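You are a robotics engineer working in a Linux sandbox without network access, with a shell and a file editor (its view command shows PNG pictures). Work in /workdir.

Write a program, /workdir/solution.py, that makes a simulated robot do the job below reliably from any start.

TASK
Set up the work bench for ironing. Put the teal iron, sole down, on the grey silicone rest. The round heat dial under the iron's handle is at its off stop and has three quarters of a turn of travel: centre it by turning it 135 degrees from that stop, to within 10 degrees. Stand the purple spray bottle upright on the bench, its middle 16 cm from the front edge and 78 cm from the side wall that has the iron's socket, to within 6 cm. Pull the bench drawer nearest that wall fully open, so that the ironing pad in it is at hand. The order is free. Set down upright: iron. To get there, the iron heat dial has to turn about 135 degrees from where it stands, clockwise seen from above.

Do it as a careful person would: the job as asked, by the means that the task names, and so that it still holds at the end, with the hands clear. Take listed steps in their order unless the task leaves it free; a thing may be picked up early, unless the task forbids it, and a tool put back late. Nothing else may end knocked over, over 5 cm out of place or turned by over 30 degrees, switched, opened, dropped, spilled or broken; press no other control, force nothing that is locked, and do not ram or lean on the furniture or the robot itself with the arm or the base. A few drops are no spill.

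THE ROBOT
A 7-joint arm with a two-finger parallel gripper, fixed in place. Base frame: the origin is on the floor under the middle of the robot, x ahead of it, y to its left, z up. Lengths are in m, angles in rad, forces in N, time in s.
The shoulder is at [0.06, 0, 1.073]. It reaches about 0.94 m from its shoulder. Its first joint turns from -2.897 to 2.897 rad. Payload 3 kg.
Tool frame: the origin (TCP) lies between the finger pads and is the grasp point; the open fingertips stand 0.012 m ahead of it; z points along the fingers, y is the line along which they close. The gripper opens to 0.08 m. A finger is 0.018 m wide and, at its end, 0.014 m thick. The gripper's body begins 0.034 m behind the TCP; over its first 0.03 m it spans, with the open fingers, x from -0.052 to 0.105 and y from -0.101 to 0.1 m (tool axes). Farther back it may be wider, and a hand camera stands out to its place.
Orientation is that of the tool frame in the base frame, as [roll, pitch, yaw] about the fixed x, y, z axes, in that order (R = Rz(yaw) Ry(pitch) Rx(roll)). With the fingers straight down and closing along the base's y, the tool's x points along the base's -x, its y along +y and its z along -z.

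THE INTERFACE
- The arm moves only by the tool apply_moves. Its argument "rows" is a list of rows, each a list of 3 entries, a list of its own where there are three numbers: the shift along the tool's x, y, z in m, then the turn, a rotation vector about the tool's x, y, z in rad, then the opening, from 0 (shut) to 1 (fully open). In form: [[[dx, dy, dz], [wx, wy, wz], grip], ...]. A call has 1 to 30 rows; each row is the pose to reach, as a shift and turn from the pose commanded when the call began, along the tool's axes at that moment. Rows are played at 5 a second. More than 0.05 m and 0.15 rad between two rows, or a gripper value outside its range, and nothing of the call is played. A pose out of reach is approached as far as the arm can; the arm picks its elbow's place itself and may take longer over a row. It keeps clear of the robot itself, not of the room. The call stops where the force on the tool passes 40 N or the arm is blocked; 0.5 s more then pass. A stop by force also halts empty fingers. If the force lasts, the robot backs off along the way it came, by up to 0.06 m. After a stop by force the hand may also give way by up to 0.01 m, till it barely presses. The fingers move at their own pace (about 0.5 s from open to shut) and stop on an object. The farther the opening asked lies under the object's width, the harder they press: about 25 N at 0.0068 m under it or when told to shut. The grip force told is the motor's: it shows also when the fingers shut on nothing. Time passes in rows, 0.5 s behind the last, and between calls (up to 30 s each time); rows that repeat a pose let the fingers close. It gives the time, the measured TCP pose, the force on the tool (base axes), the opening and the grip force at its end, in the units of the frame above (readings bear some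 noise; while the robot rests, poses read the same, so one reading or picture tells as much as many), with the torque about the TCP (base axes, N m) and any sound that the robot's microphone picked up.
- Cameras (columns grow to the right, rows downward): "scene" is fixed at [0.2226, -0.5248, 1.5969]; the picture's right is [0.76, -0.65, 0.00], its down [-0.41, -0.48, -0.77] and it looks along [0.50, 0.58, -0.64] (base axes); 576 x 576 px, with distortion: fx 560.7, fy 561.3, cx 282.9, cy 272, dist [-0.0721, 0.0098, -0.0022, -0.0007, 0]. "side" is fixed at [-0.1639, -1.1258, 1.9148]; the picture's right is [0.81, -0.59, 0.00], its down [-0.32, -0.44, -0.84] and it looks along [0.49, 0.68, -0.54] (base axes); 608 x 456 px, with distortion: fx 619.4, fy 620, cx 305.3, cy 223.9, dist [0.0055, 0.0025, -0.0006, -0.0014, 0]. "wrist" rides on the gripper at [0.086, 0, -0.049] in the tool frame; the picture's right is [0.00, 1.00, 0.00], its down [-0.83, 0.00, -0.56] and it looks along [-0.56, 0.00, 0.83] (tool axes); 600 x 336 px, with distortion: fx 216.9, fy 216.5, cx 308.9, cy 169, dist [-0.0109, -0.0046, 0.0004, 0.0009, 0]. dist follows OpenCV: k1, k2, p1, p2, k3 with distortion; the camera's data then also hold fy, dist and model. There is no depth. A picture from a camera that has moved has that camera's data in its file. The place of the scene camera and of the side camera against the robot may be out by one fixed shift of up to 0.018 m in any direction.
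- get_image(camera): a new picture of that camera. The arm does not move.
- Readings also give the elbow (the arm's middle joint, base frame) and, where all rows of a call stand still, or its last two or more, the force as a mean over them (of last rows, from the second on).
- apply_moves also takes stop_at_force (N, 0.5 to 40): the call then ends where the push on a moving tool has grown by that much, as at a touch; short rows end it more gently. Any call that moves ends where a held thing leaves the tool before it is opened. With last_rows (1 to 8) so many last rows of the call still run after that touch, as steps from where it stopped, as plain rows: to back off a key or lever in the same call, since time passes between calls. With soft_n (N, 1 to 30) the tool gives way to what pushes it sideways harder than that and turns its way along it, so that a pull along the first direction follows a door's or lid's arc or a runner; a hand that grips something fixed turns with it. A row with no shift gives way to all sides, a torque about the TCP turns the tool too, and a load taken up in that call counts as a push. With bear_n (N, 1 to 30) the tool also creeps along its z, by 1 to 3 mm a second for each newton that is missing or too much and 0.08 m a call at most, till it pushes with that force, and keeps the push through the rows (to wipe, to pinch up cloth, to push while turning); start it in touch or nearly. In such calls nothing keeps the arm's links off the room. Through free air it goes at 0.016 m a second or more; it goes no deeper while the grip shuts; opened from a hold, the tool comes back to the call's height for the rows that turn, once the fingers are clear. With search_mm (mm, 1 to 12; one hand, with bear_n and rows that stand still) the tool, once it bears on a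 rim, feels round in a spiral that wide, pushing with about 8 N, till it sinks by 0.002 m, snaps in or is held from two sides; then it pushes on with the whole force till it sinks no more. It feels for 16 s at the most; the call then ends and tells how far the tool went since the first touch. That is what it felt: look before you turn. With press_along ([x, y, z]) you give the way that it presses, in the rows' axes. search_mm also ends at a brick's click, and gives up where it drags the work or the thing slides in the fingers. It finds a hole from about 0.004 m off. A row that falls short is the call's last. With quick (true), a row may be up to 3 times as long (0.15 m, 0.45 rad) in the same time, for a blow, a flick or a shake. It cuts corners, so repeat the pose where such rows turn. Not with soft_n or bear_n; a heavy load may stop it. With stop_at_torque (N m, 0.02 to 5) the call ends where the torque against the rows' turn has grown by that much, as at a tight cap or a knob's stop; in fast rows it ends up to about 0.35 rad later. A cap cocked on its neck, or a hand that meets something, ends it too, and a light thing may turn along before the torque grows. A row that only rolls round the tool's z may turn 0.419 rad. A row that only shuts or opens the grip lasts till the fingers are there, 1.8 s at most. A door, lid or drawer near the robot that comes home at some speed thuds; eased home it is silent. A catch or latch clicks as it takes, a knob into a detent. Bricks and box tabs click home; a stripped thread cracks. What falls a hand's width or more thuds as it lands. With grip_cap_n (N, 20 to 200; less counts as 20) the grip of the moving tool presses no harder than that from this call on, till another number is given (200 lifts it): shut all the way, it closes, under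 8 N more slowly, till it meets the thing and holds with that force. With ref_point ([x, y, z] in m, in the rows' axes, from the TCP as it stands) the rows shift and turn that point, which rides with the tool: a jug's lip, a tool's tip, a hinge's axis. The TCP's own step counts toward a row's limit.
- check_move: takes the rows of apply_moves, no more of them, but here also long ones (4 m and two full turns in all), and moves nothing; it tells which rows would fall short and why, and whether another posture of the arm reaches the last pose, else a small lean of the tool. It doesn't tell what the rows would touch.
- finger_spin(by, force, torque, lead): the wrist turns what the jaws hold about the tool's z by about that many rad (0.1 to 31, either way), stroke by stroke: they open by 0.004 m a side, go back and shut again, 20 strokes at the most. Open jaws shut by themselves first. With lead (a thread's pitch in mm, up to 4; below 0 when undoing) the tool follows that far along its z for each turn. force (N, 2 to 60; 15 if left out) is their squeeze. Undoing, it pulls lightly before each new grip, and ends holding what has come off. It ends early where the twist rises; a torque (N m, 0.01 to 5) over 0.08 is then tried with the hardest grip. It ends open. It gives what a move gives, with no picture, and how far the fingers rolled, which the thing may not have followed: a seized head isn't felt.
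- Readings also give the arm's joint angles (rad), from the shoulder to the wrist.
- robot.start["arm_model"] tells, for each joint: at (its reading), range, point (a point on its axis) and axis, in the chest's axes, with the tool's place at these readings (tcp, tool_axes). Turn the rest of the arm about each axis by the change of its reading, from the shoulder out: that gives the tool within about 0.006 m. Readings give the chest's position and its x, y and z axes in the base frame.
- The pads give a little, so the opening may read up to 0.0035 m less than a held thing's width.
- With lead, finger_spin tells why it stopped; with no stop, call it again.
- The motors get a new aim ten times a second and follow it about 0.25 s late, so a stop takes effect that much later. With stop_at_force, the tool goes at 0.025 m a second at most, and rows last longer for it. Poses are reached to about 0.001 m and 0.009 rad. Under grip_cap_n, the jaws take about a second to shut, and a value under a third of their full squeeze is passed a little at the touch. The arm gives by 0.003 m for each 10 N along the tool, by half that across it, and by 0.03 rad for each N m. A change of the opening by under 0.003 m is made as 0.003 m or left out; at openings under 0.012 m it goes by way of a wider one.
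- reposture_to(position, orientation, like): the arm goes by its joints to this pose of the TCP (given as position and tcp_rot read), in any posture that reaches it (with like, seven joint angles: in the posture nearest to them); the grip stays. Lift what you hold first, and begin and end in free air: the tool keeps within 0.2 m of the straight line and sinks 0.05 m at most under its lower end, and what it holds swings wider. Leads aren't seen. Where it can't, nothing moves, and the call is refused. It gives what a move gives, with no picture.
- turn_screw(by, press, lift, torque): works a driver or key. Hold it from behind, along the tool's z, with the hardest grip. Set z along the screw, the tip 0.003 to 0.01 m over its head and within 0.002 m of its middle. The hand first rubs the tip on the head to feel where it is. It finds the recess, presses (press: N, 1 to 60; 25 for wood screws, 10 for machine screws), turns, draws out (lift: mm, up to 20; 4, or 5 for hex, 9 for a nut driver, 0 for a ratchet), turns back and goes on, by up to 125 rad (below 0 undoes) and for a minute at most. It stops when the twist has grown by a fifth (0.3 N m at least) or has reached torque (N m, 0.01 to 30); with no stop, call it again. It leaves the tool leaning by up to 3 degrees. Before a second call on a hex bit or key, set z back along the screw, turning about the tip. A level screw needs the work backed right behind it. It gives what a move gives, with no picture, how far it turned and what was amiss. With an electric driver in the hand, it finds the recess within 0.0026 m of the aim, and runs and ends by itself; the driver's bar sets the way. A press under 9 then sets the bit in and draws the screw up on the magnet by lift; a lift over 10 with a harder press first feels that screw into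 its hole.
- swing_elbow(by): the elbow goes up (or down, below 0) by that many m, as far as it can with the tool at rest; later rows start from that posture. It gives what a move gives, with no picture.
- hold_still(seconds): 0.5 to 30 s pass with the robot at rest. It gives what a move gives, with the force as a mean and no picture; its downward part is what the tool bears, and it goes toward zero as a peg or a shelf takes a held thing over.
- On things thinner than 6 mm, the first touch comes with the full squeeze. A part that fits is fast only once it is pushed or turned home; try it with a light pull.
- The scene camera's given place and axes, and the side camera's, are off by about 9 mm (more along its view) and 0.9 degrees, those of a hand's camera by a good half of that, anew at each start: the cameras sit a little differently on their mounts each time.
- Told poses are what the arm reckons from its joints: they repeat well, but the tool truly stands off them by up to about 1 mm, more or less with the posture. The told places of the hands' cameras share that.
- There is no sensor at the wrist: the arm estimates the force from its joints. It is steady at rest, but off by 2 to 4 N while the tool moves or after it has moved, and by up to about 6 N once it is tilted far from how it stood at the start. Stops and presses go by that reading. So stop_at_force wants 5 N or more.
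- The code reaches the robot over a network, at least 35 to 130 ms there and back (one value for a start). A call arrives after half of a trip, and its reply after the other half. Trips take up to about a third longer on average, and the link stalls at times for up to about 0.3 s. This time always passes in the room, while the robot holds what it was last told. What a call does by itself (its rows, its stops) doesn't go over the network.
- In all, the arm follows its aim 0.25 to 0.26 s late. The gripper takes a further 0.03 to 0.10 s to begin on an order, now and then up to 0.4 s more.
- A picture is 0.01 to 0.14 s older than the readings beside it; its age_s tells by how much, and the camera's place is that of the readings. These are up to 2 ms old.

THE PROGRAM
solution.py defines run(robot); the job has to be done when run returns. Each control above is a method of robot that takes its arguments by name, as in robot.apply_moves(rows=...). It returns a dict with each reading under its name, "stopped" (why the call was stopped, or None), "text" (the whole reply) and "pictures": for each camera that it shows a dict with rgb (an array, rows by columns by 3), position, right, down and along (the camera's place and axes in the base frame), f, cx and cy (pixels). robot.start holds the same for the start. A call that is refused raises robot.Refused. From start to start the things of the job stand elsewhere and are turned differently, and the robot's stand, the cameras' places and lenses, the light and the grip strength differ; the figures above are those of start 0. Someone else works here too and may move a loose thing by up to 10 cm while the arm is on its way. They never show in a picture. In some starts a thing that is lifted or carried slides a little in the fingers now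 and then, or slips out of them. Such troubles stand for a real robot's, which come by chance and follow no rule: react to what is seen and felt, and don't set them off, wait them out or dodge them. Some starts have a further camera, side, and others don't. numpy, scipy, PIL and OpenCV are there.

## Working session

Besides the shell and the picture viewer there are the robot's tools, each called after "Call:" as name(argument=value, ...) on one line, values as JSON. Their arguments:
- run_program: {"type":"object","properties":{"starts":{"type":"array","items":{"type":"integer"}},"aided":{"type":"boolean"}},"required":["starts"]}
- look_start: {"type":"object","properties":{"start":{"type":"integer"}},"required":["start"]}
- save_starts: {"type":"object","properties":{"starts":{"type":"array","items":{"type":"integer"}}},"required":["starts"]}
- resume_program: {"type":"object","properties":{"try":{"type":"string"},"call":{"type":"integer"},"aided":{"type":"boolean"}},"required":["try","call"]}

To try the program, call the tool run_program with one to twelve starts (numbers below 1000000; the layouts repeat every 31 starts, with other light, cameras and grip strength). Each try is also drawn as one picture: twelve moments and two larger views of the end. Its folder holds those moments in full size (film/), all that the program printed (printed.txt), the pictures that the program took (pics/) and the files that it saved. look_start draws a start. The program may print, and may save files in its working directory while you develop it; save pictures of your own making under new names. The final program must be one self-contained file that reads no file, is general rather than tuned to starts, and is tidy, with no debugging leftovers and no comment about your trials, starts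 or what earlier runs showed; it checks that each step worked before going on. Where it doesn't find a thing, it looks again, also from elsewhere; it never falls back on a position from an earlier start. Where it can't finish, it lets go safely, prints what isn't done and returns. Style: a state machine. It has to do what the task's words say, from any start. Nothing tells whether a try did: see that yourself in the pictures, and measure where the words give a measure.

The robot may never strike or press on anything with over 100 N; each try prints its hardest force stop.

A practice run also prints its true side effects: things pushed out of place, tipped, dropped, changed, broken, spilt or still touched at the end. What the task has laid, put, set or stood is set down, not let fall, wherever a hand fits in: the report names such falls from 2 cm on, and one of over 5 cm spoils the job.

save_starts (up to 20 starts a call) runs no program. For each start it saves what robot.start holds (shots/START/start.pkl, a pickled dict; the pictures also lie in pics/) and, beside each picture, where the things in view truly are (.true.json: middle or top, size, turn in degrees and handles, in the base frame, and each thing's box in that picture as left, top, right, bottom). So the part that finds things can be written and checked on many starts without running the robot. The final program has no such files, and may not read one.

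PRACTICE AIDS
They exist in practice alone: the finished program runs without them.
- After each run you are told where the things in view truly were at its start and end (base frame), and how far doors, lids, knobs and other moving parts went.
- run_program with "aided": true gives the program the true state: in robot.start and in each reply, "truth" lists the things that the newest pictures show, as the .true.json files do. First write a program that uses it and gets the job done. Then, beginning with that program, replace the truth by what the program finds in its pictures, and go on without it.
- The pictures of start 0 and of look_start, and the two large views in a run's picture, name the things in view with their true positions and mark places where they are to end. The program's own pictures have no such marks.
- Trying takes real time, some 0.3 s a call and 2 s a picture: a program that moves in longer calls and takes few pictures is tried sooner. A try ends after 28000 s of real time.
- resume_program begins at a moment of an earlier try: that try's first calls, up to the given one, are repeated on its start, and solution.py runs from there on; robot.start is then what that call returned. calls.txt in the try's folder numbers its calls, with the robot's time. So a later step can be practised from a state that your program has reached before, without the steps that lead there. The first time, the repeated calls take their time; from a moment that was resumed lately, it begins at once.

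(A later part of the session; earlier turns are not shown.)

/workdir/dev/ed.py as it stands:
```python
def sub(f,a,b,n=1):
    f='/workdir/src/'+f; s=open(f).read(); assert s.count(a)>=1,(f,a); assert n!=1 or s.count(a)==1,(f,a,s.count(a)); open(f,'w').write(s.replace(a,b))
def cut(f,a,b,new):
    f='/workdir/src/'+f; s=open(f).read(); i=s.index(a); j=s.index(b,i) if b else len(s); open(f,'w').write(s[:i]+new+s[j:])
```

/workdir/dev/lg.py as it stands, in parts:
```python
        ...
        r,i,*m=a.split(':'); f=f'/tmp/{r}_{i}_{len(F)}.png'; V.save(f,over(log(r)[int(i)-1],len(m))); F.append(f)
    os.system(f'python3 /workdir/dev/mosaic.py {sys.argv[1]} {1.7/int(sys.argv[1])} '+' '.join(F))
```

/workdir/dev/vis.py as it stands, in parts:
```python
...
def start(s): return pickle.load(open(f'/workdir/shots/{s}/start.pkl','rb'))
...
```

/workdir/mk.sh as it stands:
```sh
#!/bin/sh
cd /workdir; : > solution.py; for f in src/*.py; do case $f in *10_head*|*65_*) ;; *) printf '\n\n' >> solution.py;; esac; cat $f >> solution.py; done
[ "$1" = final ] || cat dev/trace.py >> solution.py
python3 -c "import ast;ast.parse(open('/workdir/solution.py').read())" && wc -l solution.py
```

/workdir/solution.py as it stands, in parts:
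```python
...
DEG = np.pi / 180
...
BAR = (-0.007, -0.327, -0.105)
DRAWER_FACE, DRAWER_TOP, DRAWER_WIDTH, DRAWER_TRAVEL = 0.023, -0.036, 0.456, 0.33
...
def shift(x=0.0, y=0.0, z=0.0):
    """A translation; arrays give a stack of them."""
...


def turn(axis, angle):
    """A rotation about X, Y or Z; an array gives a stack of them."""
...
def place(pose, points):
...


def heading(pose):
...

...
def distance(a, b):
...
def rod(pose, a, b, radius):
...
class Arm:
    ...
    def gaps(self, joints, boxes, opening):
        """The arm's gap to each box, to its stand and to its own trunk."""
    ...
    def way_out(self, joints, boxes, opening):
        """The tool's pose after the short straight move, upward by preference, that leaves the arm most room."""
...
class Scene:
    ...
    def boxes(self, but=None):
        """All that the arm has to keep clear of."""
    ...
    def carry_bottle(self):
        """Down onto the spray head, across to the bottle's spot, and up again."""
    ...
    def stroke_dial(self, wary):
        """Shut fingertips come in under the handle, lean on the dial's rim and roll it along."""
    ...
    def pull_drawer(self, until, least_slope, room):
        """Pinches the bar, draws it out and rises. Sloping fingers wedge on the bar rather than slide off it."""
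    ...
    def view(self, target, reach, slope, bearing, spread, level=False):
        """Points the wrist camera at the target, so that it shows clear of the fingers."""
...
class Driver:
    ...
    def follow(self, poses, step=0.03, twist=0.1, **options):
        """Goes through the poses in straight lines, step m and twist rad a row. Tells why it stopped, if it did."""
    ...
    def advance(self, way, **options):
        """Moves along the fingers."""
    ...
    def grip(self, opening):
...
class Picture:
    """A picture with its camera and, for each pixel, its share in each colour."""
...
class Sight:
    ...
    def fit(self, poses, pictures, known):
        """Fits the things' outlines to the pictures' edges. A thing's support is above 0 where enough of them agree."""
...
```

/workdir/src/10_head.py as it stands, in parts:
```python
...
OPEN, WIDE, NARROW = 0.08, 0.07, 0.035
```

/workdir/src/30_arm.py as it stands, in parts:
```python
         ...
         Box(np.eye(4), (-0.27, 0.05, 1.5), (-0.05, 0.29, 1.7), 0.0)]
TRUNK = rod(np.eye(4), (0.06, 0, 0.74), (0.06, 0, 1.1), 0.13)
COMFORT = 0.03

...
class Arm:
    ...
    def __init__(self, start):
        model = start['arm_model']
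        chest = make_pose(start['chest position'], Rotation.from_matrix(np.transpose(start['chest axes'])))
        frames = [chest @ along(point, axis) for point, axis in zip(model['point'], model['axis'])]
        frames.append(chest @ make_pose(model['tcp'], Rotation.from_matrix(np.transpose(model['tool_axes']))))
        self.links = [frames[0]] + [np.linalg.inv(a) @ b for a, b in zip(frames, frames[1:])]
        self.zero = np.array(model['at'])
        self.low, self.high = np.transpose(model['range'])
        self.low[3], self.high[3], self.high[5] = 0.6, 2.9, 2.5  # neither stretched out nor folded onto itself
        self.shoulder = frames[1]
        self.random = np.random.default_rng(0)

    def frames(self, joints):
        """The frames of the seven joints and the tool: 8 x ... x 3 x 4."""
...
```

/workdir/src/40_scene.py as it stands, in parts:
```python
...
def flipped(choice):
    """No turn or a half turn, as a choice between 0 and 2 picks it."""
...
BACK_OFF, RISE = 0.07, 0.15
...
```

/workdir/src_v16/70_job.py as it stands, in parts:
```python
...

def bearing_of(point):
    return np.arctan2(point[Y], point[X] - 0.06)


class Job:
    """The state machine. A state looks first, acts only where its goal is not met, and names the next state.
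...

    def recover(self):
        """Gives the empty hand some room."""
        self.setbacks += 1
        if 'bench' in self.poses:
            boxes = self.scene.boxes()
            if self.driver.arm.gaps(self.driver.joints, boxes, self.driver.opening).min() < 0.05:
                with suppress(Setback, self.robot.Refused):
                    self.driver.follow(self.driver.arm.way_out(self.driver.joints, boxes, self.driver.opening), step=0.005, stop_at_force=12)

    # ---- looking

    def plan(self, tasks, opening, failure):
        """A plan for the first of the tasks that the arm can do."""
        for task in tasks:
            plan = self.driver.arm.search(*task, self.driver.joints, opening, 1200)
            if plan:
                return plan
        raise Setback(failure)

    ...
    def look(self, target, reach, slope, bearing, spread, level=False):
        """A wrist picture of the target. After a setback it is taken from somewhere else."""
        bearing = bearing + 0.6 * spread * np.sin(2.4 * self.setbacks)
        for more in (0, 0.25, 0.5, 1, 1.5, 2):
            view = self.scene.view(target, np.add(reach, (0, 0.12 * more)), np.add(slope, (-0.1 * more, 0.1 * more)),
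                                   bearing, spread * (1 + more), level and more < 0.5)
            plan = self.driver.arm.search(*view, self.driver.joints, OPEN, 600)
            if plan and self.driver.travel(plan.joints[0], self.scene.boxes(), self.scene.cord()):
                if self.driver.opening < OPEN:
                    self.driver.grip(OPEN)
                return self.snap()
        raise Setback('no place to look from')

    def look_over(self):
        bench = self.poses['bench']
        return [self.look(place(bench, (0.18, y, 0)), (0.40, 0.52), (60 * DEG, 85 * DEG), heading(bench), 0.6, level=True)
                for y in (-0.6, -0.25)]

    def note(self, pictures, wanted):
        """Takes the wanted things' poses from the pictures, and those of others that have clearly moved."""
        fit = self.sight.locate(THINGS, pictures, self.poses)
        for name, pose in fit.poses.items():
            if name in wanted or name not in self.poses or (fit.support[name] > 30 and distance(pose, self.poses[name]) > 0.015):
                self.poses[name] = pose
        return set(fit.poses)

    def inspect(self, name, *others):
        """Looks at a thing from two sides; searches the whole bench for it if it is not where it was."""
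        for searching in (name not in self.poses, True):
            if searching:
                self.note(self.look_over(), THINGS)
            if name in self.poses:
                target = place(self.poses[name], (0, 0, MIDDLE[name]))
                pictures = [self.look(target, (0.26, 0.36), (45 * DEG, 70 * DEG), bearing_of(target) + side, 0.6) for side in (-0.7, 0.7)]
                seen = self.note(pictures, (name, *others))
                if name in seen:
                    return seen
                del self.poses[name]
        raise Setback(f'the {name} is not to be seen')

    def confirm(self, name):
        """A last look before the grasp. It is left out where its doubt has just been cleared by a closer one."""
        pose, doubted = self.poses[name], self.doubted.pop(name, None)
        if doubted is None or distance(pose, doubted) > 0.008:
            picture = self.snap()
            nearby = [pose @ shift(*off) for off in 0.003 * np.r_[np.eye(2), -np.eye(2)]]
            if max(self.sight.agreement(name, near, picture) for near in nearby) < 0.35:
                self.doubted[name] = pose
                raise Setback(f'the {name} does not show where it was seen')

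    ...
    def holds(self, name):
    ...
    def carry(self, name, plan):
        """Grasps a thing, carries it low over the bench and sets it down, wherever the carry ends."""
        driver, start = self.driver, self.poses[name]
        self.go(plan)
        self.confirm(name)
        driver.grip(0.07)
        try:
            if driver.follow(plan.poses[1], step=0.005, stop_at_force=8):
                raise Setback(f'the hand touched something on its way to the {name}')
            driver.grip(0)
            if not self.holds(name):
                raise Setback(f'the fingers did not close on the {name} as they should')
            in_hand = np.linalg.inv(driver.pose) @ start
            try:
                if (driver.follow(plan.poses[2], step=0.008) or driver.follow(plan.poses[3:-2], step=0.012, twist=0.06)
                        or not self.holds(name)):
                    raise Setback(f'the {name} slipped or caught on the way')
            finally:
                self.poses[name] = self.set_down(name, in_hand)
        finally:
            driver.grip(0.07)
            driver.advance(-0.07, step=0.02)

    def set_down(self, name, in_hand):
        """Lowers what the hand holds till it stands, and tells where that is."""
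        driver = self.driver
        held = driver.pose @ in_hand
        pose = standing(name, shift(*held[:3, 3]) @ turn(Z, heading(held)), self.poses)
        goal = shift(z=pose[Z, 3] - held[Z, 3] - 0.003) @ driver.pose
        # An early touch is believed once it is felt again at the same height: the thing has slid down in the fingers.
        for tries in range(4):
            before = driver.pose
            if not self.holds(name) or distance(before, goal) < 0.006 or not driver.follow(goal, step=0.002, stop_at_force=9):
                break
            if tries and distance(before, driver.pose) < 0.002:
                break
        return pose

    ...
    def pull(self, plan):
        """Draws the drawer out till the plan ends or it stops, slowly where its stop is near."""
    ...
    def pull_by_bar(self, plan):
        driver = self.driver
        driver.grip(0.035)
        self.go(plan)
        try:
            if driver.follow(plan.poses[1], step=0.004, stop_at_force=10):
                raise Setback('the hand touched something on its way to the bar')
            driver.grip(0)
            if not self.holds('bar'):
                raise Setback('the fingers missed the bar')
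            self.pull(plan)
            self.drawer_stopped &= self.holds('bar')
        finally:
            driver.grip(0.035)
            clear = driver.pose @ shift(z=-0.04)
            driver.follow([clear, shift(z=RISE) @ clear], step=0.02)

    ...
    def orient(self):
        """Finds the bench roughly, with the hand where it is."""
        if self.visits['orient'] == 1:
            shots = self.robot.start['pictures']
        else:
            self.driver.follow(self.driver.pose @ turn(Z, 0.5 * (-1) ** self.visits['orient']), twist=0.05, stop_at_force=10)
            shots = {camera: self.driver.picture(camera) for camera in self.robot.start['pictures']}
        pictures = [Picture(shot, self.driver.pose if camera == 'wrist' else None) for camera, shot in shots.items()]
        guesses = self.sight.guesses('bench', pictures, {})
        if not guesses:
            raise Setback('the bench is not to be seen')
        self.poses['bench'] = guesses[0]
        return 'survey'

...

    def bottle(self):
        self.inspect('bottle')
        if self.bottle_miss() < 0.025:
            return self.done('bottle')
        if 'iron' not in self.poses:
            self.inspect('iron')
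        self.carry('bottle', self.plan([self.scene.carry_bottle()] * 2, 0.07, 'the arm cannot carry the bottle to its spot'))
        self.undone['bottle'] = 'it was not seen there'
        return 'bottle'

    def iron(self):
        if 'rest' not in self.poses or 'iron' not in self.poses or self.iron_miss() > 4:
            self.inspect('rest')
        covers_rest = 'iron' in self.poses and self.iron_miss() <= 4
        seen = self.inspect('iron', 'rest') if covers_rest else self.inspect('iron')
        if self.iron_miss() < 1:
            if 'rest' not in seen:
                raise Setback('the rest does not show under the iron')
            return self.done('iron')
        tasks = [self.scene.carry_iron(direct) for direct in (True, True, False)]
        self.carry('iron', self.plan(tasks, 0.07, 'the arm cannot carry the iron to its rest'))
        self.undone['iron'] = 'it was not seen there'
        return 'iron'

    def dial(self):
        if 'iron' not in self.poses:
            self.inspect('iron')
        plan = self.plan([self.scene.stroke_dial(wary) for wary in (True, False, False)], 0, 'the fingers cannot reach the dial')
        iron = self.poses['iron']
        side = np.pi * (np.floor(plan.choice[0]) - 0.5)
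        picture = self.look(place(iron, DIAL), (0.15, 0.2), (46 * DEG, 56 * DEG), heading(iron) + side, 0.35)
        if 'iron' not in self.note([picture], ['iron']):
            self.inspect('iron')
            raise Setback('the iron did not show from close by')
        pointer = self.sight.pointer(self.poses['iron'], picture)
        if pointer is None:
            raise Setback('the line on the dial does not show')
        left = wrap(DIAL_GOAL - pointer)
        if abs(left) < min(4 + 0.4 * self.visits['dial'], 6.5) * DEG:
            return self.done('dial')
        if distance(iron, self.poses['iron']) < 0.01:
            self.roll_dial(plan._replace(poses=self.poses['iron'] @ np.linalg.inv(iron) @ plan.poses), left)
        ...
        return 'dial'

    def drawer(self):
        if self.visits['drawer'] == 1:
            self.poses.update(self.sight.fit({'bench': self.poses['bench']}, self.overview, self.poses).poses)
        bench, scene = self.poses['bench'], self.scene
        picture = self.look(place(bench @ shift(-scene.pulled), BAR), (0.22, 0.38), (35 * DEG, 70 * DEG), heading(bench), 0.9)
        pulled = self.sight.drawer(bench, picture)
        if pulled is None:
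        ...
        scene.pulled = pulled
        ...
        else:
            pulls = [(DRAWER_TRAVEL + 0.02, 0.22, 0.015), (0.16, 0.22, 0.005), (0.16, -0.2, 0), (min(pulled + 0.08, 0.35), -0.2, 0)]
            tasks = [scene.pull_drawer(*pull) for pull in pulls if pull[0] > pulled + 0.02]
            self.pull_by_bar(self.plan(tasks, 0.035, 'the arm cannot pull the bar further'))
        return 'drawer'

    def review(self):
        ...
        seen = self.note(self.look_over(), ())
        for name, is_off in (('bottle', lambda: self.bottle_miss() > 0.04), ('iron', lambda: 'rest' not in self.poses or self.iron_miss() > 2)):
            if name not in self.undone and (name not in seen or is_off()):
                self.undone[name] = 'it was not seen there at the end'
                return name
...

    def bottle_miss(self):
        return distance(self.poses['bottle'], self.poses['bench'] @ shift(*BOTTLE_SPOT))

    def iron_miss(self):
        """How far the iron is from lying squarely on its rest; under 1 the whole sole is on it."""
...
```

```bash
cd /workdir; cat > /tmp/tidy2.py <<'EOF'
import sys; sys.path.insert(0,'/workdir/dev')
from ed import *
f='70_job.py'
cut(f, "    def recover(self):", "    # ---- looking", '''    def recover(self):
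        """Gives the empty hand some room."""
        driver = self.driver
        self.setbacks += 1
        if 'bench' in self.poses:
            situation = (driver.joints, self.scene.boxes(), driver.opening)
            if driver.arm.gaps(*situation).min() < 0.05:
                with suppress(Setback, self.robot.Refused):
                    driver.follow(driver.arm.way_out(*situation), step=0.005, stop_at_force=12)

''')
sub(f, "    # ---- looking\n", "    # ---- planning and looking\n")
sub(f, """            view = self.scene.view(target, np.add(reach, (0, 0.12 * more)), np.add(slope, (-0.1 * more, 0.1 * more)),
                                   bearing, spread * (1 + more), level and more < 0.5)
""", """            view = self.scene.view(target, np.add(reach, (0, 0.12 * more)), np.add(slope, (-0.1 * more, 0.1 * more)),
                                   bearing, spread * (1 + more), level and more < 0.5)
""")
sub(f, """        return [self.look(place(bench, (0.18, y, 0)), (0.40, 0.52), (60 * DEG, 85 * DEG), heading(bench), 0.6, level=True)
                for y in (-0.6, -0.25)]
""", """        return [self.look(target, (0.40, 0.52), (60 * DEG, 85 * DEG), heading(bench), 0.6, level=True)
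                for target in place(bench, [(0.18, -0.6, 0), (0.18, -0.25, 0)])]
""")
sub(f, """            if name in wanted or name not in self.poses or (fit.support[name] > 30 and distance(pose, self.poses[name]) > 0.015):
                self.poses[name] = pose
""", """            if (name in wanted or name not in self.poses
                    or (fit.support[name] > 30 and distance(pose, self.poses[name]) > 0.015)):
                self.poses[name] = pose
""")
sub(f, """                pictures = [self.look(target, (0.26, 0.36), (45 * DEG, 70 * DEG), bearing_of(target) + side, 0.6) for side in (-0.7, 0.7)]
""", """                pictures = [self.look(target, (0.26, 0.36), (45 * DEG, 70 * DEG), bearing_of(target) + side, 0.6)
                            for side in (-0.7, 0.7)]
""")
sub(f, '''"""A last look before the grasp. It is left out where its doubt has just been cleared by a closer one."""''',
       '''"""A last look before the grasp, unless a doubt about this very place has just been cleared up."""''')
sub(f, """        driver.grip(0.07)
        try:""", """        driver.grip(WIDE)
        try:""")
sub(f, """                if (driver.follow(plan.poses[2], step=0.008) or driver.follow(plan.poses[3:-2], step=0.012, twist=0.06)
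                        or not self.holds(name)):
""", """                if (driver.follow(plan.poses[2], step=0.008)
                        or driver.follow(plan.poses[3:-2], step=0.012, twist=0.06) or not self.holds(name)):
""")
sub(f, """            driver.grip(0.07)
            driver.advance(-0.07, step=0.02)
""", """            driver.grip(WIDE)
            driver.advance(-BACK_OFF, step=0.02)
""")
sub(f, """        # An early touch is believed once it is felt again at the same height: the thing has slid down in the fingers.
        for tries in range(4):
            before = driver.pose
            if not self.holds(name) or distance(before, goal) < 0.006 or not driver.follow(goal, step=0.002, stop_at_force=9):
                break
            if tries and distance(before, driver.pose) < 0.002:
                break
""", """        # An early touch is believed once it is felt again at the same height: the thing has slid in the fingers.
        for touches in range(4):
            before = driver.pose
            if not self.holds(name) or distance(before, goal) < 0.006:
                break
            touched = driver.follow(goal, step=0.002, stop_at_force=9)
            if not touched or (touches and distance(before, driver.pose) < 0.002):
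                break
""")
sub(f, "driver.grip(0.035)", "driver.grip(NARROW)", 2)
sub(f, """        if self.visits['orient'] == 1:
            shots = self.robot.start['pictures']
        else:
            self.driver.follow(self.driver.pose @ turn(Z, 0.5 * (-1) ** self.visits['orient']), twist=0.05, stop_at_force=10)
            shots = {camera: self.driver.picture(camera) for camera in self.robot.start['pictures']}
        pictures = [Picture(shot, self.driver.pose if camera == 'wrist' else None) for camera, shot in shots.items()]
""", """        driver, shots = self.driver, self.robot.start['pictures']
        if self.visits['orient'] > 1:
            driver.follow(driver.pose @ turn(Z, 0.5 * (-1) ** self.visits['orient']), twist=0.05, stop_at_force=10)
            shots = {camera: driver.picture(camera) for camera in shots}
        pictures = [Picture(shot, driver.pose if camera == 'wrist' else None) for camera, shot in shots.items()]
""")
sub(f, '"""Finds the bench roughly, with the hand where it is."""', '"""Finds the bench roughly in all cameras; when it has to look again, it turns the hand first."""')
sub(f, """    def bottle(self):
""", """    def bottle(self):
        \"\"\"Stands the spray bottle on its spot.\"\"\"
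""")
sub(f, """        self.carry('bottle', self.plan([self.scene.carry_bottle()] * 2, 0.07, 'the arm cannot carry the bottle to its spot'))
""", """        tasks = [self.scene.carry_bottle()] * 2
        self.carry('bottle', self.plan(tasks, WIDE, 'the arm cannot carry the bottle to its spot'))
""")
sub(f, """    def iron(self):
""", """    def iron(self):
        \"\"\"Puts the iron on its rest.\"\"\"
""")
sub(f, "self.plan(tasks, 0.07, 'the arm cannot carry the iron", "self.plan(tasks, WIDE, 'the arm cannot carry the iron")
sub(f, """    def dial(self):
""", """    def dial(self):
        \"\"\"Reads the heat dial and rolls it by what is left to its centre.\"\"\"
""")
sub(f, """        plan = self.plan([self.scene.stroke_dial(wary) for wary in (True, False, False)], 0, 'the fingers cannot reach the dial')
        iron = self.poses['iron']
        side = np.pi * (np.floor(plan.choice[0]) - 0.5)
""", """        tasks = [self.scene.stroke_dial(wary) for wary in (True, False, False)]
        plan = self.plan(tasks, 0, 'the fingers cannot reach the dial')
        iron, side = self.poses['iron'], flipped(plan.choice[0]) - np.pi / 2
""")
sub(f, """    def drawer(self):
""", """    def drawer(self):
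        \"\"\"Pulls the drawer out by its bar, and by its front where the bar comes too near the robot.\"\"\"
""")
sub(f, """        picture = self.look(place(bench @ shift(-scene.pulled), BAR), (0.22, 0.38), (35 * DEG, 70 * DEG), heading(bench), 0.9)
""", """        bar = place(bench @ shift(-scene.pulled), BAR)
        picture = self.look(bar, (0.22, 0.38), (35 * DEG, 70 * DEG), heading(bench), 0.9)
""")
sub(f, """            pulls = [(DRAWER_TRAVEL + 0.02, 0.22, 0.015), (0.16, 0.22, 0.005), (0.16, -0.2, 0), (min(pulled + 0.08, 0.35), -0.2, 0)]
            tasks = [scene.pull_drawer(*pull) for pull in pulls if pull[0] > pulled + 0.02]
            self.pull_by_bar(self.plan(tasks, 0.035, 'the arm cannot pull the bar further'))
""", """            end = DRAWER_TRAVEL + 0.02
            pulls = [(end, 0.22, 0.015), (0.16, 0.22, 0.005), (0.16, -0.2, 0), (min(pulled + 0.08, end), -0.2, 0)]
            tasks = [scene.pull_drawer(until, *leeway) for until, *leeway in pulls if until > pulled + 0.02]
            self.pull_by_bar(self.plan(tasks, NARROW, 'the arm cannot pull the bar further'))
""")
sub(f, """        for name, is_off in (('bottle', lambda: self.bottle_miss() > 0.04), ('iron', lambda: 'rest' not in self.poses or self.iron_miss() > 2)):
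            if name not in self.undone and (name not in seen or is_off()):
""", """        in_place = {'bottle': 'bottle' in seen and self.bottle_miss() < 0.04,
                    'iron': 'iron' in seen and 'rest' in self.poses and self.iron_miss() < 2}
        for name in in_place:
            if name not in self.undone and not in_place[name]:
""")
sub(f, """    def bottle_miss(self):
""", """    def bottle_miss(self):
        \"\"\"How far the bottle stands from its spot.\"\"\"
""")
EOF
python3 /tmp/tidy2.py && awk 'length>120 {print FILENAME":"FNR": "$0}' src/*.py; ./mk.sh final
cat > dev/lint.py <<'EOF'
import ast,collections,builtins,re
s=open('/workdir/solution.py').read(); t=ast.parse(s)
loads=collections.Counter(); attrs=collections.Counter()
for n in ast.walk(t):
    if isinstance(n,ast.Name) and isinstance(n.ctx,ast.Load): loads[n.id]+=1
    if isinstance(n,ast.Attribute) and isinstance(n.ctx,ast.Load): attrs[n.attr]+=1
stores=set()
for n in ast.walk(t):
    if isinstance(n,ast.Name) and isinstance(n.ctx,ast.Store): stores.add(n.id)
    if isinstance(n,(ast.FunctionDef,ast.ClassDef)): stores.add(n.name)
    if isinstance(n,ast.arg): stores.add(n.arg)
    if isinstance(n,ast.alias): stores.add(n.asname or n.name)
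    if isinstance(n,ast.ExceptHandler) and n.name: stores.add(n.name)
print('unused',[x for x in stores if not loads[x] and not attrs[x]])
print('undefined',[x for x in loads if x not in stores and not hasattr(builtins,x)])
print('unused attrs',{n.attr for n in ast.walk(t) if isinstance(n,ast.Attribute) and isinstance(n.ctx,ast.Store) and not attrs[n.attr]})
for f in ast.walk(t):
    if isinstance(f,ast.FunctionDef):
        l={n.id for n in ast.walk(f) if isinstance(n,ast.Name) and isinstance(n.ctx,ast.Load)}
        st={n.id for n in ast.walk(f) if isinstance(n,ast.Name) and isinstance(n.ctx,ast.Store)}|{a.arg for a in f.args.args}
        if st-l-{'_','self'}: print(f.name,st-l)
EOF
python3 dev/lint.py; grep -n '#' solution.py | grep -v '^.*---' | cut -c1-170
```

```text
1311 solution.py
unused ['orient', '__init__', 'review', 'dial', 'survey', '_']
undefined []
unused attrs {'shoulder'}
17:# What the task asks for.
21:# Sizes of the bench and of the things. A thing's origin lies under its middle, its x points to its nose.
30:# Openings of the gripper: in full, before taking iron or bottle, and before taking the drawer's bar.
89:# An obstacle: a box between two corners in a frame, grown by pad all round.
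112:# The robot's own plate, column, camera mast and camera.
150:        self.low[3], self.high[3], self.high[5] = 0.6, 2.9, 2.5  # neither stretched out nor folded onto itself
245:            # Where an end is tight, the gap asked for grows with the way from it.
283:            rod(pose, (0.046, -0.008, 0.143), (0.046, 0.008, 0.143), 0.008),  # the buttons
317:PULL = slice(2, 10)  # those poses of a drawer plan that draw it out
347:                 Box(bench, (-0.5, -0.07, 0.18), (-0.28, 0, 0.3), 0.015),  # the door's handle
348:                 Box(bench, (0.0, -0.03, 0.42), (0.4, 0, 0.62), 0.02),  # light switch and socket
349:                 Box(bench, (0.38, -TOP_LENGTH, 0.56), (TOP_DEPTH, 0, 1.5), 0.0)]  # the hangers on their rail
354:                boxes.append(Box(bench, (0, -1.1, 0), (0.55, 0, 0.23), 0.0))  # it may stand anywhere
423:            # The rim is met low on the tips, so that these stay off the iron's shell.
567:# Tints (log red/green, log blue/green) against that of the bench top, which takes out a camera's colour cast.
580:# A convex piece of a thing, given by level rings of points. It hides the pieces listed before it; one without
581:# a colour does no more than that.
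767:        # A piece's own colour counts for a place, the thing's other colours count nothing, all else counts against.
782:            if name in ('bench', 'rest'):  # flat things also need a border of another colour
860:            # Neighbouring edge points share their errors, so an outline counts as some 16 of them.
903:        # Unlike the edges of drawer and bench, the bar's gleam does not go on beyond its ends.
915:        # The dial's own outline tells its middle better than the whole iron does.
946:# The states in their order, with the number of visits that each is allowed.
1113:        # An early touch is believed once it is felt again at the same height: the thing has slid in the fingers.
```

```bash
cd /workdir; cat > /tmp/tidy3.py <<'EOF'
import sys; sys.path.insert(0,'/workdir/dev')
from ed import *
sub('30_arm.py', "        self.shoulder = frames[1]\n", "")
sub('30_arm.py', "TRUNK = rod(np.eye(4), (0.06, 0, 0.74), (0.06, 0, 1.1), 0.13)\n", "TRUNK = rod(np.eye(4), (SHOULDER_X, 0, 0.74), (SHOULDER_X, 0, 1.1), 0.13)\n")
sub('30_arm.py', "# The robot's own plate,", "SHOULDER_X = 0.06\n\n# The robot's own plate,")
sub('70_job.py', """def bearing_of(point):
    return np.arctan2(point[Y], point[X] - 0.06)
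""", """def bearing_of(point):
    \"\"\"The direction in which a point lies from the shoulder.\"\"\"
    return np.arctan2(point[Y], point[X] - SHOULDER_X)
""")
EOF
python3 /tmp/tidy3.py
cat > dev/hook_moved.py <<'EOF'


# ---- dev: pretend that things were moved after they were measured
_plan = Job.plan
def _perturbed(self, tasks, opening, failure):
    return _plan(self, tasks, opening, failure)
_inspect = Job.inspect
def _inspect2(self, name, *others):
    seen = _inspect(self, name, *others)
    done = self.__dict__.setdefault('_moved', set())
    rng = self.__dict__.setdefault('_rng', np.random.default_rng(int(1e4*abs(self.robot.start['position'][1]))))
    if name not in done and name in ('bottle', 'iron'):
        done.add(name)
        r, a = rng.uniform(0.015, 0.1), rng.uniform(0, 6.28)
        if name == 'iron': r = min(r, 0.06); a = rng.uniform(-2.8, -0.3)
        self.poses[name] = shift(r*np.cos(a), r*np.sin(a)) @ self.poses[name] @ turn(Z, rng.uniform(-0.15, 0.15))
        print('pretend', name, round(r, 3), round(a, 2))
    return seen
Job.inspect = _inspect2
EOF
./mk.sh; cat dev/hook_moved.py >> solution.py; python3 -c "import ast;ast.parse(open('solution.py').read())"
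```

```text
1350 solution.py
```

Call:
run_program(starts=[0,2,3,5,8,10])

```text
start 0: the program ran to its end; ended at 292 s after 157 calls; force stops 0; side effects: none; picture: runs/017_start0/film.png
truly, at the start (base frame, m): iron middle [0.917, 0.263, 0.836], turned 149.0 degrees; silicone iron rest middle [0.9, 0.05, 0.766], turned 90.0 degrees; iron heat dial middle [0.904, 0.271, 0.839], turned to 0.0 degrees (shut 0.0, open 270.0); small spray bottle middle [0.823, -0.228, 0.872], turned 132.0 degrees; work bench top [1.08, -0.32, 0.76], turned 90.0 degrees; left bench drawer middle [0.812, 0.133, 0.632], slid to 0.0 (shut 0.0, open 0.33); bench light switch rocker middle [0.68, 0.445, 1.243], turned to 7.0 degrees (shut -7.0, open 7.0)
truly, at the end (base frame, m): iron middle [0.901, 0.053, 0.841], turned -179.0 degrees; silicone iron rest middle [0.9, 0.05, 0.766], turned 90.0 degrees; iron heat dial middle [0.886, 0.053, 0.845], turned to 134.6 degrees (shut 0.0, open 270.0); small spray bottle middle [0.796, -0.328, 0.872], turned 131.0 degrees; work bench top [1.08, -0.32, 0.76], turned 90.0 degrees; left bench drawer middle [0.482, 0.133, 0.632], slid to 0.33 (shut 0.0, open 0.33); iron cord middle [0.77, 0.268, 0.961]; bench light switch rocker middle [0.68, 0.445, 1.243], turned to 7.0 degrees (shut -7.0, open 7.0); iron plug middle [0.93, 0.448, 1.3], turned 0.0 degrees
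truly, parts that move: iron heat dial turns from 0 (shut) to 270 (open) degrees: 0 at the start, 0 to 134.6 on the way, 134.6 at the end; left bench drawer slides from 0 (shut) to 330 (open) mm: 0 at the start, 0 to 330 on the way, 330 at the end; bench light switch rocker turns from -7 (shut) to 7 (open) degrees: 7 at the start, 7 to 7 on the way, 7 at the end; small spray bottle trigger turns from 0 (shut) to 20 (open) degrees: -0 at the start, -0 to -0 on the way, -0 at the end; middle bench drawer slides from 0 (shut) to 330 (open) mm: 0 at the start, 0 to 0 on the way, 0 at the end; latch bolt slides from 0 (shut) to 14 (open) mm: -0 at the start, -0 to -0 on the way, -0 at the end; door handle turns from 0 (shut) to 40 (open) degrees: -0 at the start, -0 to -0 on the way, -0 at the end
pretend bottle 0.089 2.44
bottle: the bottle does not show where it was seen
pretend iron 0.039 -1.19
iron: the iron does not show where it was seen
The bench is set up for ironing.
[1, 1, 3, 3, 2, 3, 1]

start 2: the program ran to its end; ended at 268 s after 149 calls; force stops 0; side effects: none; picture: runs/017_start2/film.png
truly, at the start (base frame, m): iron middle [0.764, 0.466, 0.836], turned 13.0 degrees; silicone iron rest middle [0.812, 0.259, 0.766], turned -99.0 degrees; iron heat dial middle [0.779, 0.469, 0.839], turned to 0.0 degrees (shut 0.0, open 270.0); small spray bottle middle [0.716, 0.023, 0.872], turned 56.0 degrees; work bench top [0.98, -0.12, 0.76], turned 90.0 degrees; left bench drawer middle [0.712, 0.333, 0.632], slid to 0.0 (shut 0.0, open 0.33); small spray bottle trigger middle [0.699, -0.002, 0.94], turned to -0.0 degrees (shut 0.0, open 20.0)
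truly, at the end (base frame, m): iron middle [0.81, 0.259, 0.841], turned -9.0 degrees; silicone iron rest middle [0.812, 0.259, 0.766], turned -99.0 degrees; iron heat dial middle [0.825, 0.257, 0.845], turned to 138.3 degrees (shut 0.0, open 270.0); small spray bottle middle [0.669, -0.12, 0.872], turned 55.0 degrees; work bench top [0.98, -0.12, 0.76], turned 90.0 degrees; left bench drawer middle [0.382, 0.333, 0.632], slid to 0.33 (shut 0.0, open 0.33); bench light switch rocker middle [0.58, 0.645, 1.243], turned to 7.0 degrees (shut -7.0, open 7.0); iron plug middle [0.83, 0.648, 1.3], turned 0.0 degrees; iron cord middle [0.921, 0.462, 0.935]
truly, parts that move: iron heat dial turns from 0 (shut) to 270 (open) degrees: 0 at the start, 0 to 138.3 on the way, 138.3 at the end; left bench drawer slides from 0 (shut) to 330 (open) mm: 0 at the start, 0 to 330 on the way, 330 at the end; small spray bottle trigger turns from 0 (shut) to 20 (open) degrees: -0 at the start, -0 to -0 on the way, -0 at the end; bench light switch rocker turns from -7 (shut) to 7 (open) degrees: 7 at the start, 7 to 7 on the way, 7 at the end; middle bench drawer slides from 0 (shut) to 330 (open) mm: 0 at the start, 0 to 0 on the way, 0 at the end; door handle turns from 0 (shut) to 40 (open) degrees: -0 at the start, -0 to -0 on the way, -0 at the end; room door turns from 0 (shut) to 90 (open) degrees: 0 at the start, 0 to 0 on the way, 0 at the end
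pretend bottle 0.054 0.17
bottle: the bottle does not show where it was seen
pretend iron 0.046 -2.22
iron: the iron does not show where it was seen
The bench is set up for ironing.
[1, 1, 3, 3, 2, 2, 1]

start 3: the program ran to its end; ended at 294 s after 157 calls; force stops 0; side effects: none; picture: runs/017_start3/film.png
truly, at the start (base frame, m): iron middle [0.746, 0.514, 0.836], turned -5.0 degrees; silicone iron rest middle [0.758, 0.236, 0.766], turned -48.0 degrees; iron heat dial middle [0.761, 0.513, 0.839], turned to 0.0 degrees (shut 0.0, open 270.0); small spray bottle middle [0.729, -0.001, 0.872], turned 96.0 degrees; work bench top [0.93, -0.17, 0.76], turned 90.0 degrees; left bench drawer middle [0.662, 0.284, 0.632], slid to 0.0 (shut 0.0, open 0.33); bench light switch rocker middle [0.53, 0.595, 1.243], turned to 7.0 degrees (shut -7.0, open 7.0); latch bolt middle [0.242, 0.632, 1.0], slid to -0.0 (shut 0.0, open 0.014); door handle middle [0.143, 0.632, 1.0], turned to -0.0 degrees (shut 0.0, open 40.0)
truly, at the end (base frame, m): iron middle [0.756, 0.234, 0.841], turned 41.0 degrees; silicone iron rest middle [0.758, 0.236, 0.766], turned -48.0 degrees; iron heat dial middle [0.767, 0.243, 0.845], turned to 131.8 degrees (shut 0.0, open 270.0); small spray bottle middle [0.629, -0.181, 0.872], turned 91.0 degrees; work bench top [0.93, -0.17, 0.76], turned 90.0 degrees; left bench drawer middle [0.332, 0.283, 0.632], slid to 0.33 (shut 0.0, open 0.33); bench light switch rocker middle [0.53, 0.595, 1.243], turned to 7.0 degrees (shut -7.0, open 7.0); iron cord middle [0.783, 0.491, 0.928]; iron plug middle [0.78, 0.598, 1.3], turned 0.0 degrees
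truly, parts that move: iron heat dial turns from 0 (shut) to 270 (open) degrees: 0 at the start, 0 to 131.8 on the way, 131.8 at the end; left bench drawer slides from 0 (shut) to 330 (open) mm: 0 at the start, 0 to 330 on the way, 330 at the end; bench light switch rocker turns from -7 (shut) to 7 (open) degrees: 7 at the start, 7 to 7 on the way, 7 at the end; latch bolt slides from 0 (shut) to 14 (open) mm: -0 at the start, -0 to -0 on the way, -0 at the end; door handle turns from 0 (shut) to 40 (open) degrees: -0 at the start, -0 to -0 on the way, -0 at the end; small spray bottle trigger turns from 0 (shut) to 20 (open) degrees: -0 at the start, -0 to -0 on the way, -0 at the end; middle bench drawer slides from 0 (shut) to 330 (open) mm: 0 at the start, 0 to 0 on the way, 0 at the end; room door turns from 0 (shut) to 90 (open) degrees: 0 at the start, 0 to 0 on the way, 0 at the end
pretend bottle 0.07 1.02
bottle: the bottle does not show where it was seen
pretend iron 0.032 -0.39
iron: the iron does not show where it was seen
The bench is set up for ironing.
[1, 1, 3, 3, 2, 2, 1]

start 5: the program ran to its end; ended at 444 s after 227 calls; force stops 0; side effects: none; picture: runs/017_start5/film.png
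truly, at the start (base frame, m): iron middle [0.916, -0.055, 0.836], turned -173.0 degrees; silicone iron rest middle [0.713, -0.321, 0.766], turned 42.0 degrees; iron heat dial middle [0.901, -0.057, 0.839], turned to 0.0 degrees (shut 0.0, open 270.0); small spray bottle middle [0.465, -0.351, 0.872], turned -4.0 degrees; work bench top [0.608, -0.637, 0.76], turned 45.0 degrees; left bench drawer middle [0.739, -0.127, 0.632], slid to 0.0 (shut 0.0, open 0.33)
truly, at the end (base frame, m): iron middle [0.727, -0.335, 0.841], turned 131.0 degrees; silicone iron rest middle [0.713, -0.32, 0.766], turned 42.0 degrees; iron heat dial middle [0.717, -0.324, 0.845], turned to 130.9 degrees (shut 0.0, open 270.0); small spray bottle middle [0.386, -0.419, 0.872], turned -8.0 degrees; work bench top [0.608, -0.637, 0.76], turned 45.0 degrees; left bench drawer middle [0.506, 0.107, 0.632], slid to 0.33 (shut 0.0, open 0.33); iron cord middle [0.864, -0.068, 0.928]; bench light switch rocker middle [0.866, 0.187, 1.243], turned to 7.0 degrees (shut -7.0, open 7.0); iron plug middle [1.045, 0.013, 1.3], turned -45.0 degrees
truly, parts that move: iron heat dial turns from 0 (shut) to 270 (open) degrees: 0 at the start, 0 to 130.9 on the way, 130.9 at the end; left bench drawer slides from 0 (shut) to 330 (open) mm: 0 at the start, 0 to 330 on the way, 330 at the end; small spray bottle trigger turns from 0 (shut) to 20 (open) degrees: -0 at the start, -0 to -0 on the way, -0 at the end; bench light switch rocker turns from -7 (shut) to 7 (open) degrees: 7 at the start, 7 to 7 on the way, 7 at the end; middle bench drawer slides from 0 (shut) to 330 (open) mm: 0 at the start, 0 to 0 on the way, 0 at the end; door handle turns from 0 (shut) to 40 (open) degrees: -0 at the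 start, -0 to -0 on the way, -0 at the end; room door turns from 0 (shut) to 90 (open) degrees: 0 at the start, 0 to 0 on the way, 0 at the end
pretend bottle 0.015 4.97
pretend iron 0.056 -2.54
iron: the iron does not show where it was seen
iron: the fingers did not close on the iron as they should
iron: the fingers did not close on the iron as they should
iron: the fingers did not close on the iron as they should
iron: the fingers did not close on the iron as they should
iron: the fingers did not close on the iron as they should
iron: the fingers did not close on the iron as they should
Not done: the iron on its rest (the fingers did not close on the iron as they should).
[1, 1, 2, 9, 2, 2, 1]

start 8: the program ran to its end; ended at 300 s after 167 calls; force stops 0; side effects: none; picture: runs/017_start8/film.png
truly, at the start (base frame, m): iron middle [0.777, 0.469, 0.836], turned -4.0 degrees; silicone iron rest middle [0.823, 0.192, 0.766], turned -92.0 degrees; iron heat dial middle [0.792, 0.468, 0.839], turned to 0.0 degrees (shut 0.0, open 270.0); small spray bottle middle [0.723, 0.029, 0.872], turned -127.0 degrees; work bench top [0.98, -0.12, 0.76], turned 90.0 degrees; left bench drawer middle [0.712, 0.334, 0.632], slid to 0.0 (shut 0.0, open 0.33); small spray bottle trigger middle [0.741, 0.054, 0.94], turned to -0.0 degrees (shut 0.0, open 20.0)
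truly, at the end (base frame, m): iron middle [0.818, 0.194, 0.842], turned -2.0 degrees; silicone iron rest middle [0.823, 0.192, 0.766], turned -92.0 degrees; iron heat dial middle [0.833, 0.193, 0.845], turned to 135.8 degrees (shut 0.0, open 270.0); small spray bottle middle [0.685, -0.116, 0.872], turned -124.0 degrees; work bench top [0.98, -0.12, 0.76], turned 90.0 degrees; left bench drawer middle [0.382, 0.333, 0.632], slid to 0.33 (shut 0.0, open 0.33); bench light switch rocker middle [0.58, 0.645, 1.243], turned to 7.0 degrees (shut -7.0, open 7.0); iron plug middle [0.83, 0.648, 1.3], turned 0.0 degrees; iron cord middle [0.931, 0.442, 0.944]
truly, parts that move: iron heat dial turns from 0 (shut) to 270 (open) degrees: 0 at the start, 0 to 135.8 on the way, 135.8 at the end; left bench drawer slides from 0 (shut) to 330 (open) mm: 0 at the start, 0 to 330 on the way, 330 at the end; small spray bottle trigger turns from 0 (shut) to 20 (open) degrees: -0 at the start, -0 to -0 on the way, -0 at the end; bench light switch rocker turns from -7 (shut) to 7 (open) degrees: 7 at the start, 7 to 7 on the way, 7 at the end; middle bench drawer slides from 0 (shut) to 330 (open) mm: 0 at the start, 0 to 0 on the way, 0 at the end; door handle turns from 0 (shut) to 40 (open) degrees: -0 at the start, -0 to -0 on the way, -0 at the end; room door turns from 0 (shut) to 90 (open) degrees: 0 at the start, 0 to 0 on the way, 0 at the end
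pretend bottle 0.08 4.52
bottle: the bottle does not show where it was seen
pretend iron 0.06 -1.5
iron: the iron does not show where it was seen
The bench is set up for ironing.
[1, 1, 3, 3, 3, 2, 1]

start 10: the program ran to its end; ended at 273 s after 153 calls; force stops 0; side effects: none; picture: runs/017_start10/film.png
truly, at the start (base frame, m): iron middle [0.745, 0.456, 0.836], turned 37.0 degrees; silicone iron rest middle [0.729, 0.223, 0.766], turned -91.0 degrees; iron heat dial middle [0.757, 0.465, 0.839], turned to 0.0 degrees (shut 0.0, open 270.0); small spray bottle middle [0.687, -0.07, 0.872], turned -98.0 degrees; work bench top [0.93, -0.17, 0.76], turned 90.0 degrees; left bench drawer middle [0.662, 0.284, 0.632], slid to 0.0 (shut 0.0, open 0.33); bench light switch rocker middle [0.53, 0.595, 1.243], turned to 7.0 degrees (shut -7.0, open 7.0)
truly, at the end (base frame, m): iron middle [0.725, 0.224, 0.841], turned -1.0 degrees; silicone iron rest middle [0.729, 0.223, 0.766], turned -91.0 degrees; iron heat dial middle [0.74, 0.223, 0.845], turned to 134.4 degrees (shut 0.0, open 270.0); small spray bottle middle [0.633, -0.167, 0.872], turned -105.0 degrees; work bench top [0.93, -0.17, 0.76], turned 90.0 degrees; left bench drawer middle [0.332, 0.283, 0.632], slid to 0.33 (shut 0.0, open 0.33); bench light switch rocker middle [0.53, 0.595, 1.243], turned to 7.0 degrees (shut -7.0, open 7.0); iron cord middle [0.8, 0.438, 0.934]; iron plug middle [0.78, 0.598, 1.3], turned 0.0 degrees
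truly, parts that move: iron heat dial turns from 0 (shut) to 270 (open) degrees: 0 at the start, 0 to 134.4 on the way, 134.4 at the end; left bench drawer slides from 0 (shut) to 330 (open) mm: 0 at the start, 0 to 330 on the way, 330 at the end; bench light switch rocker turns from -7 (shut) to 7 (open) degrees: 7 at the start, 7 to 7 on the way, 7 at the end; small spray bottle trigger turns from 0 (shut) to 20 (open) degrees: -0 at the start, -0 to -0 on the way, -0 at the end; middle bench drawer slides from 0 (shut) to 330 (open) mm: 0 at the start, 0 to 0 on the way, 0 at the end; door handle turns from 0 (shut) to 40 (open) degrees: -0 at the start, -0 to -0 on the way, -0 at the end; room door turns from 0 (shut) to 90 (open) degrees: 0 at the start, 0 to 0 on the way, 0 at the end
pretend bottle 0.029 4.78
bottle: the bottle does not show where it was seen
pretend iron 0.059 -0.69
iron: the iron does not show where it was seen
The bench is set up for ironing.
[1, 1, 3, 3, 2, 2, 1]
```

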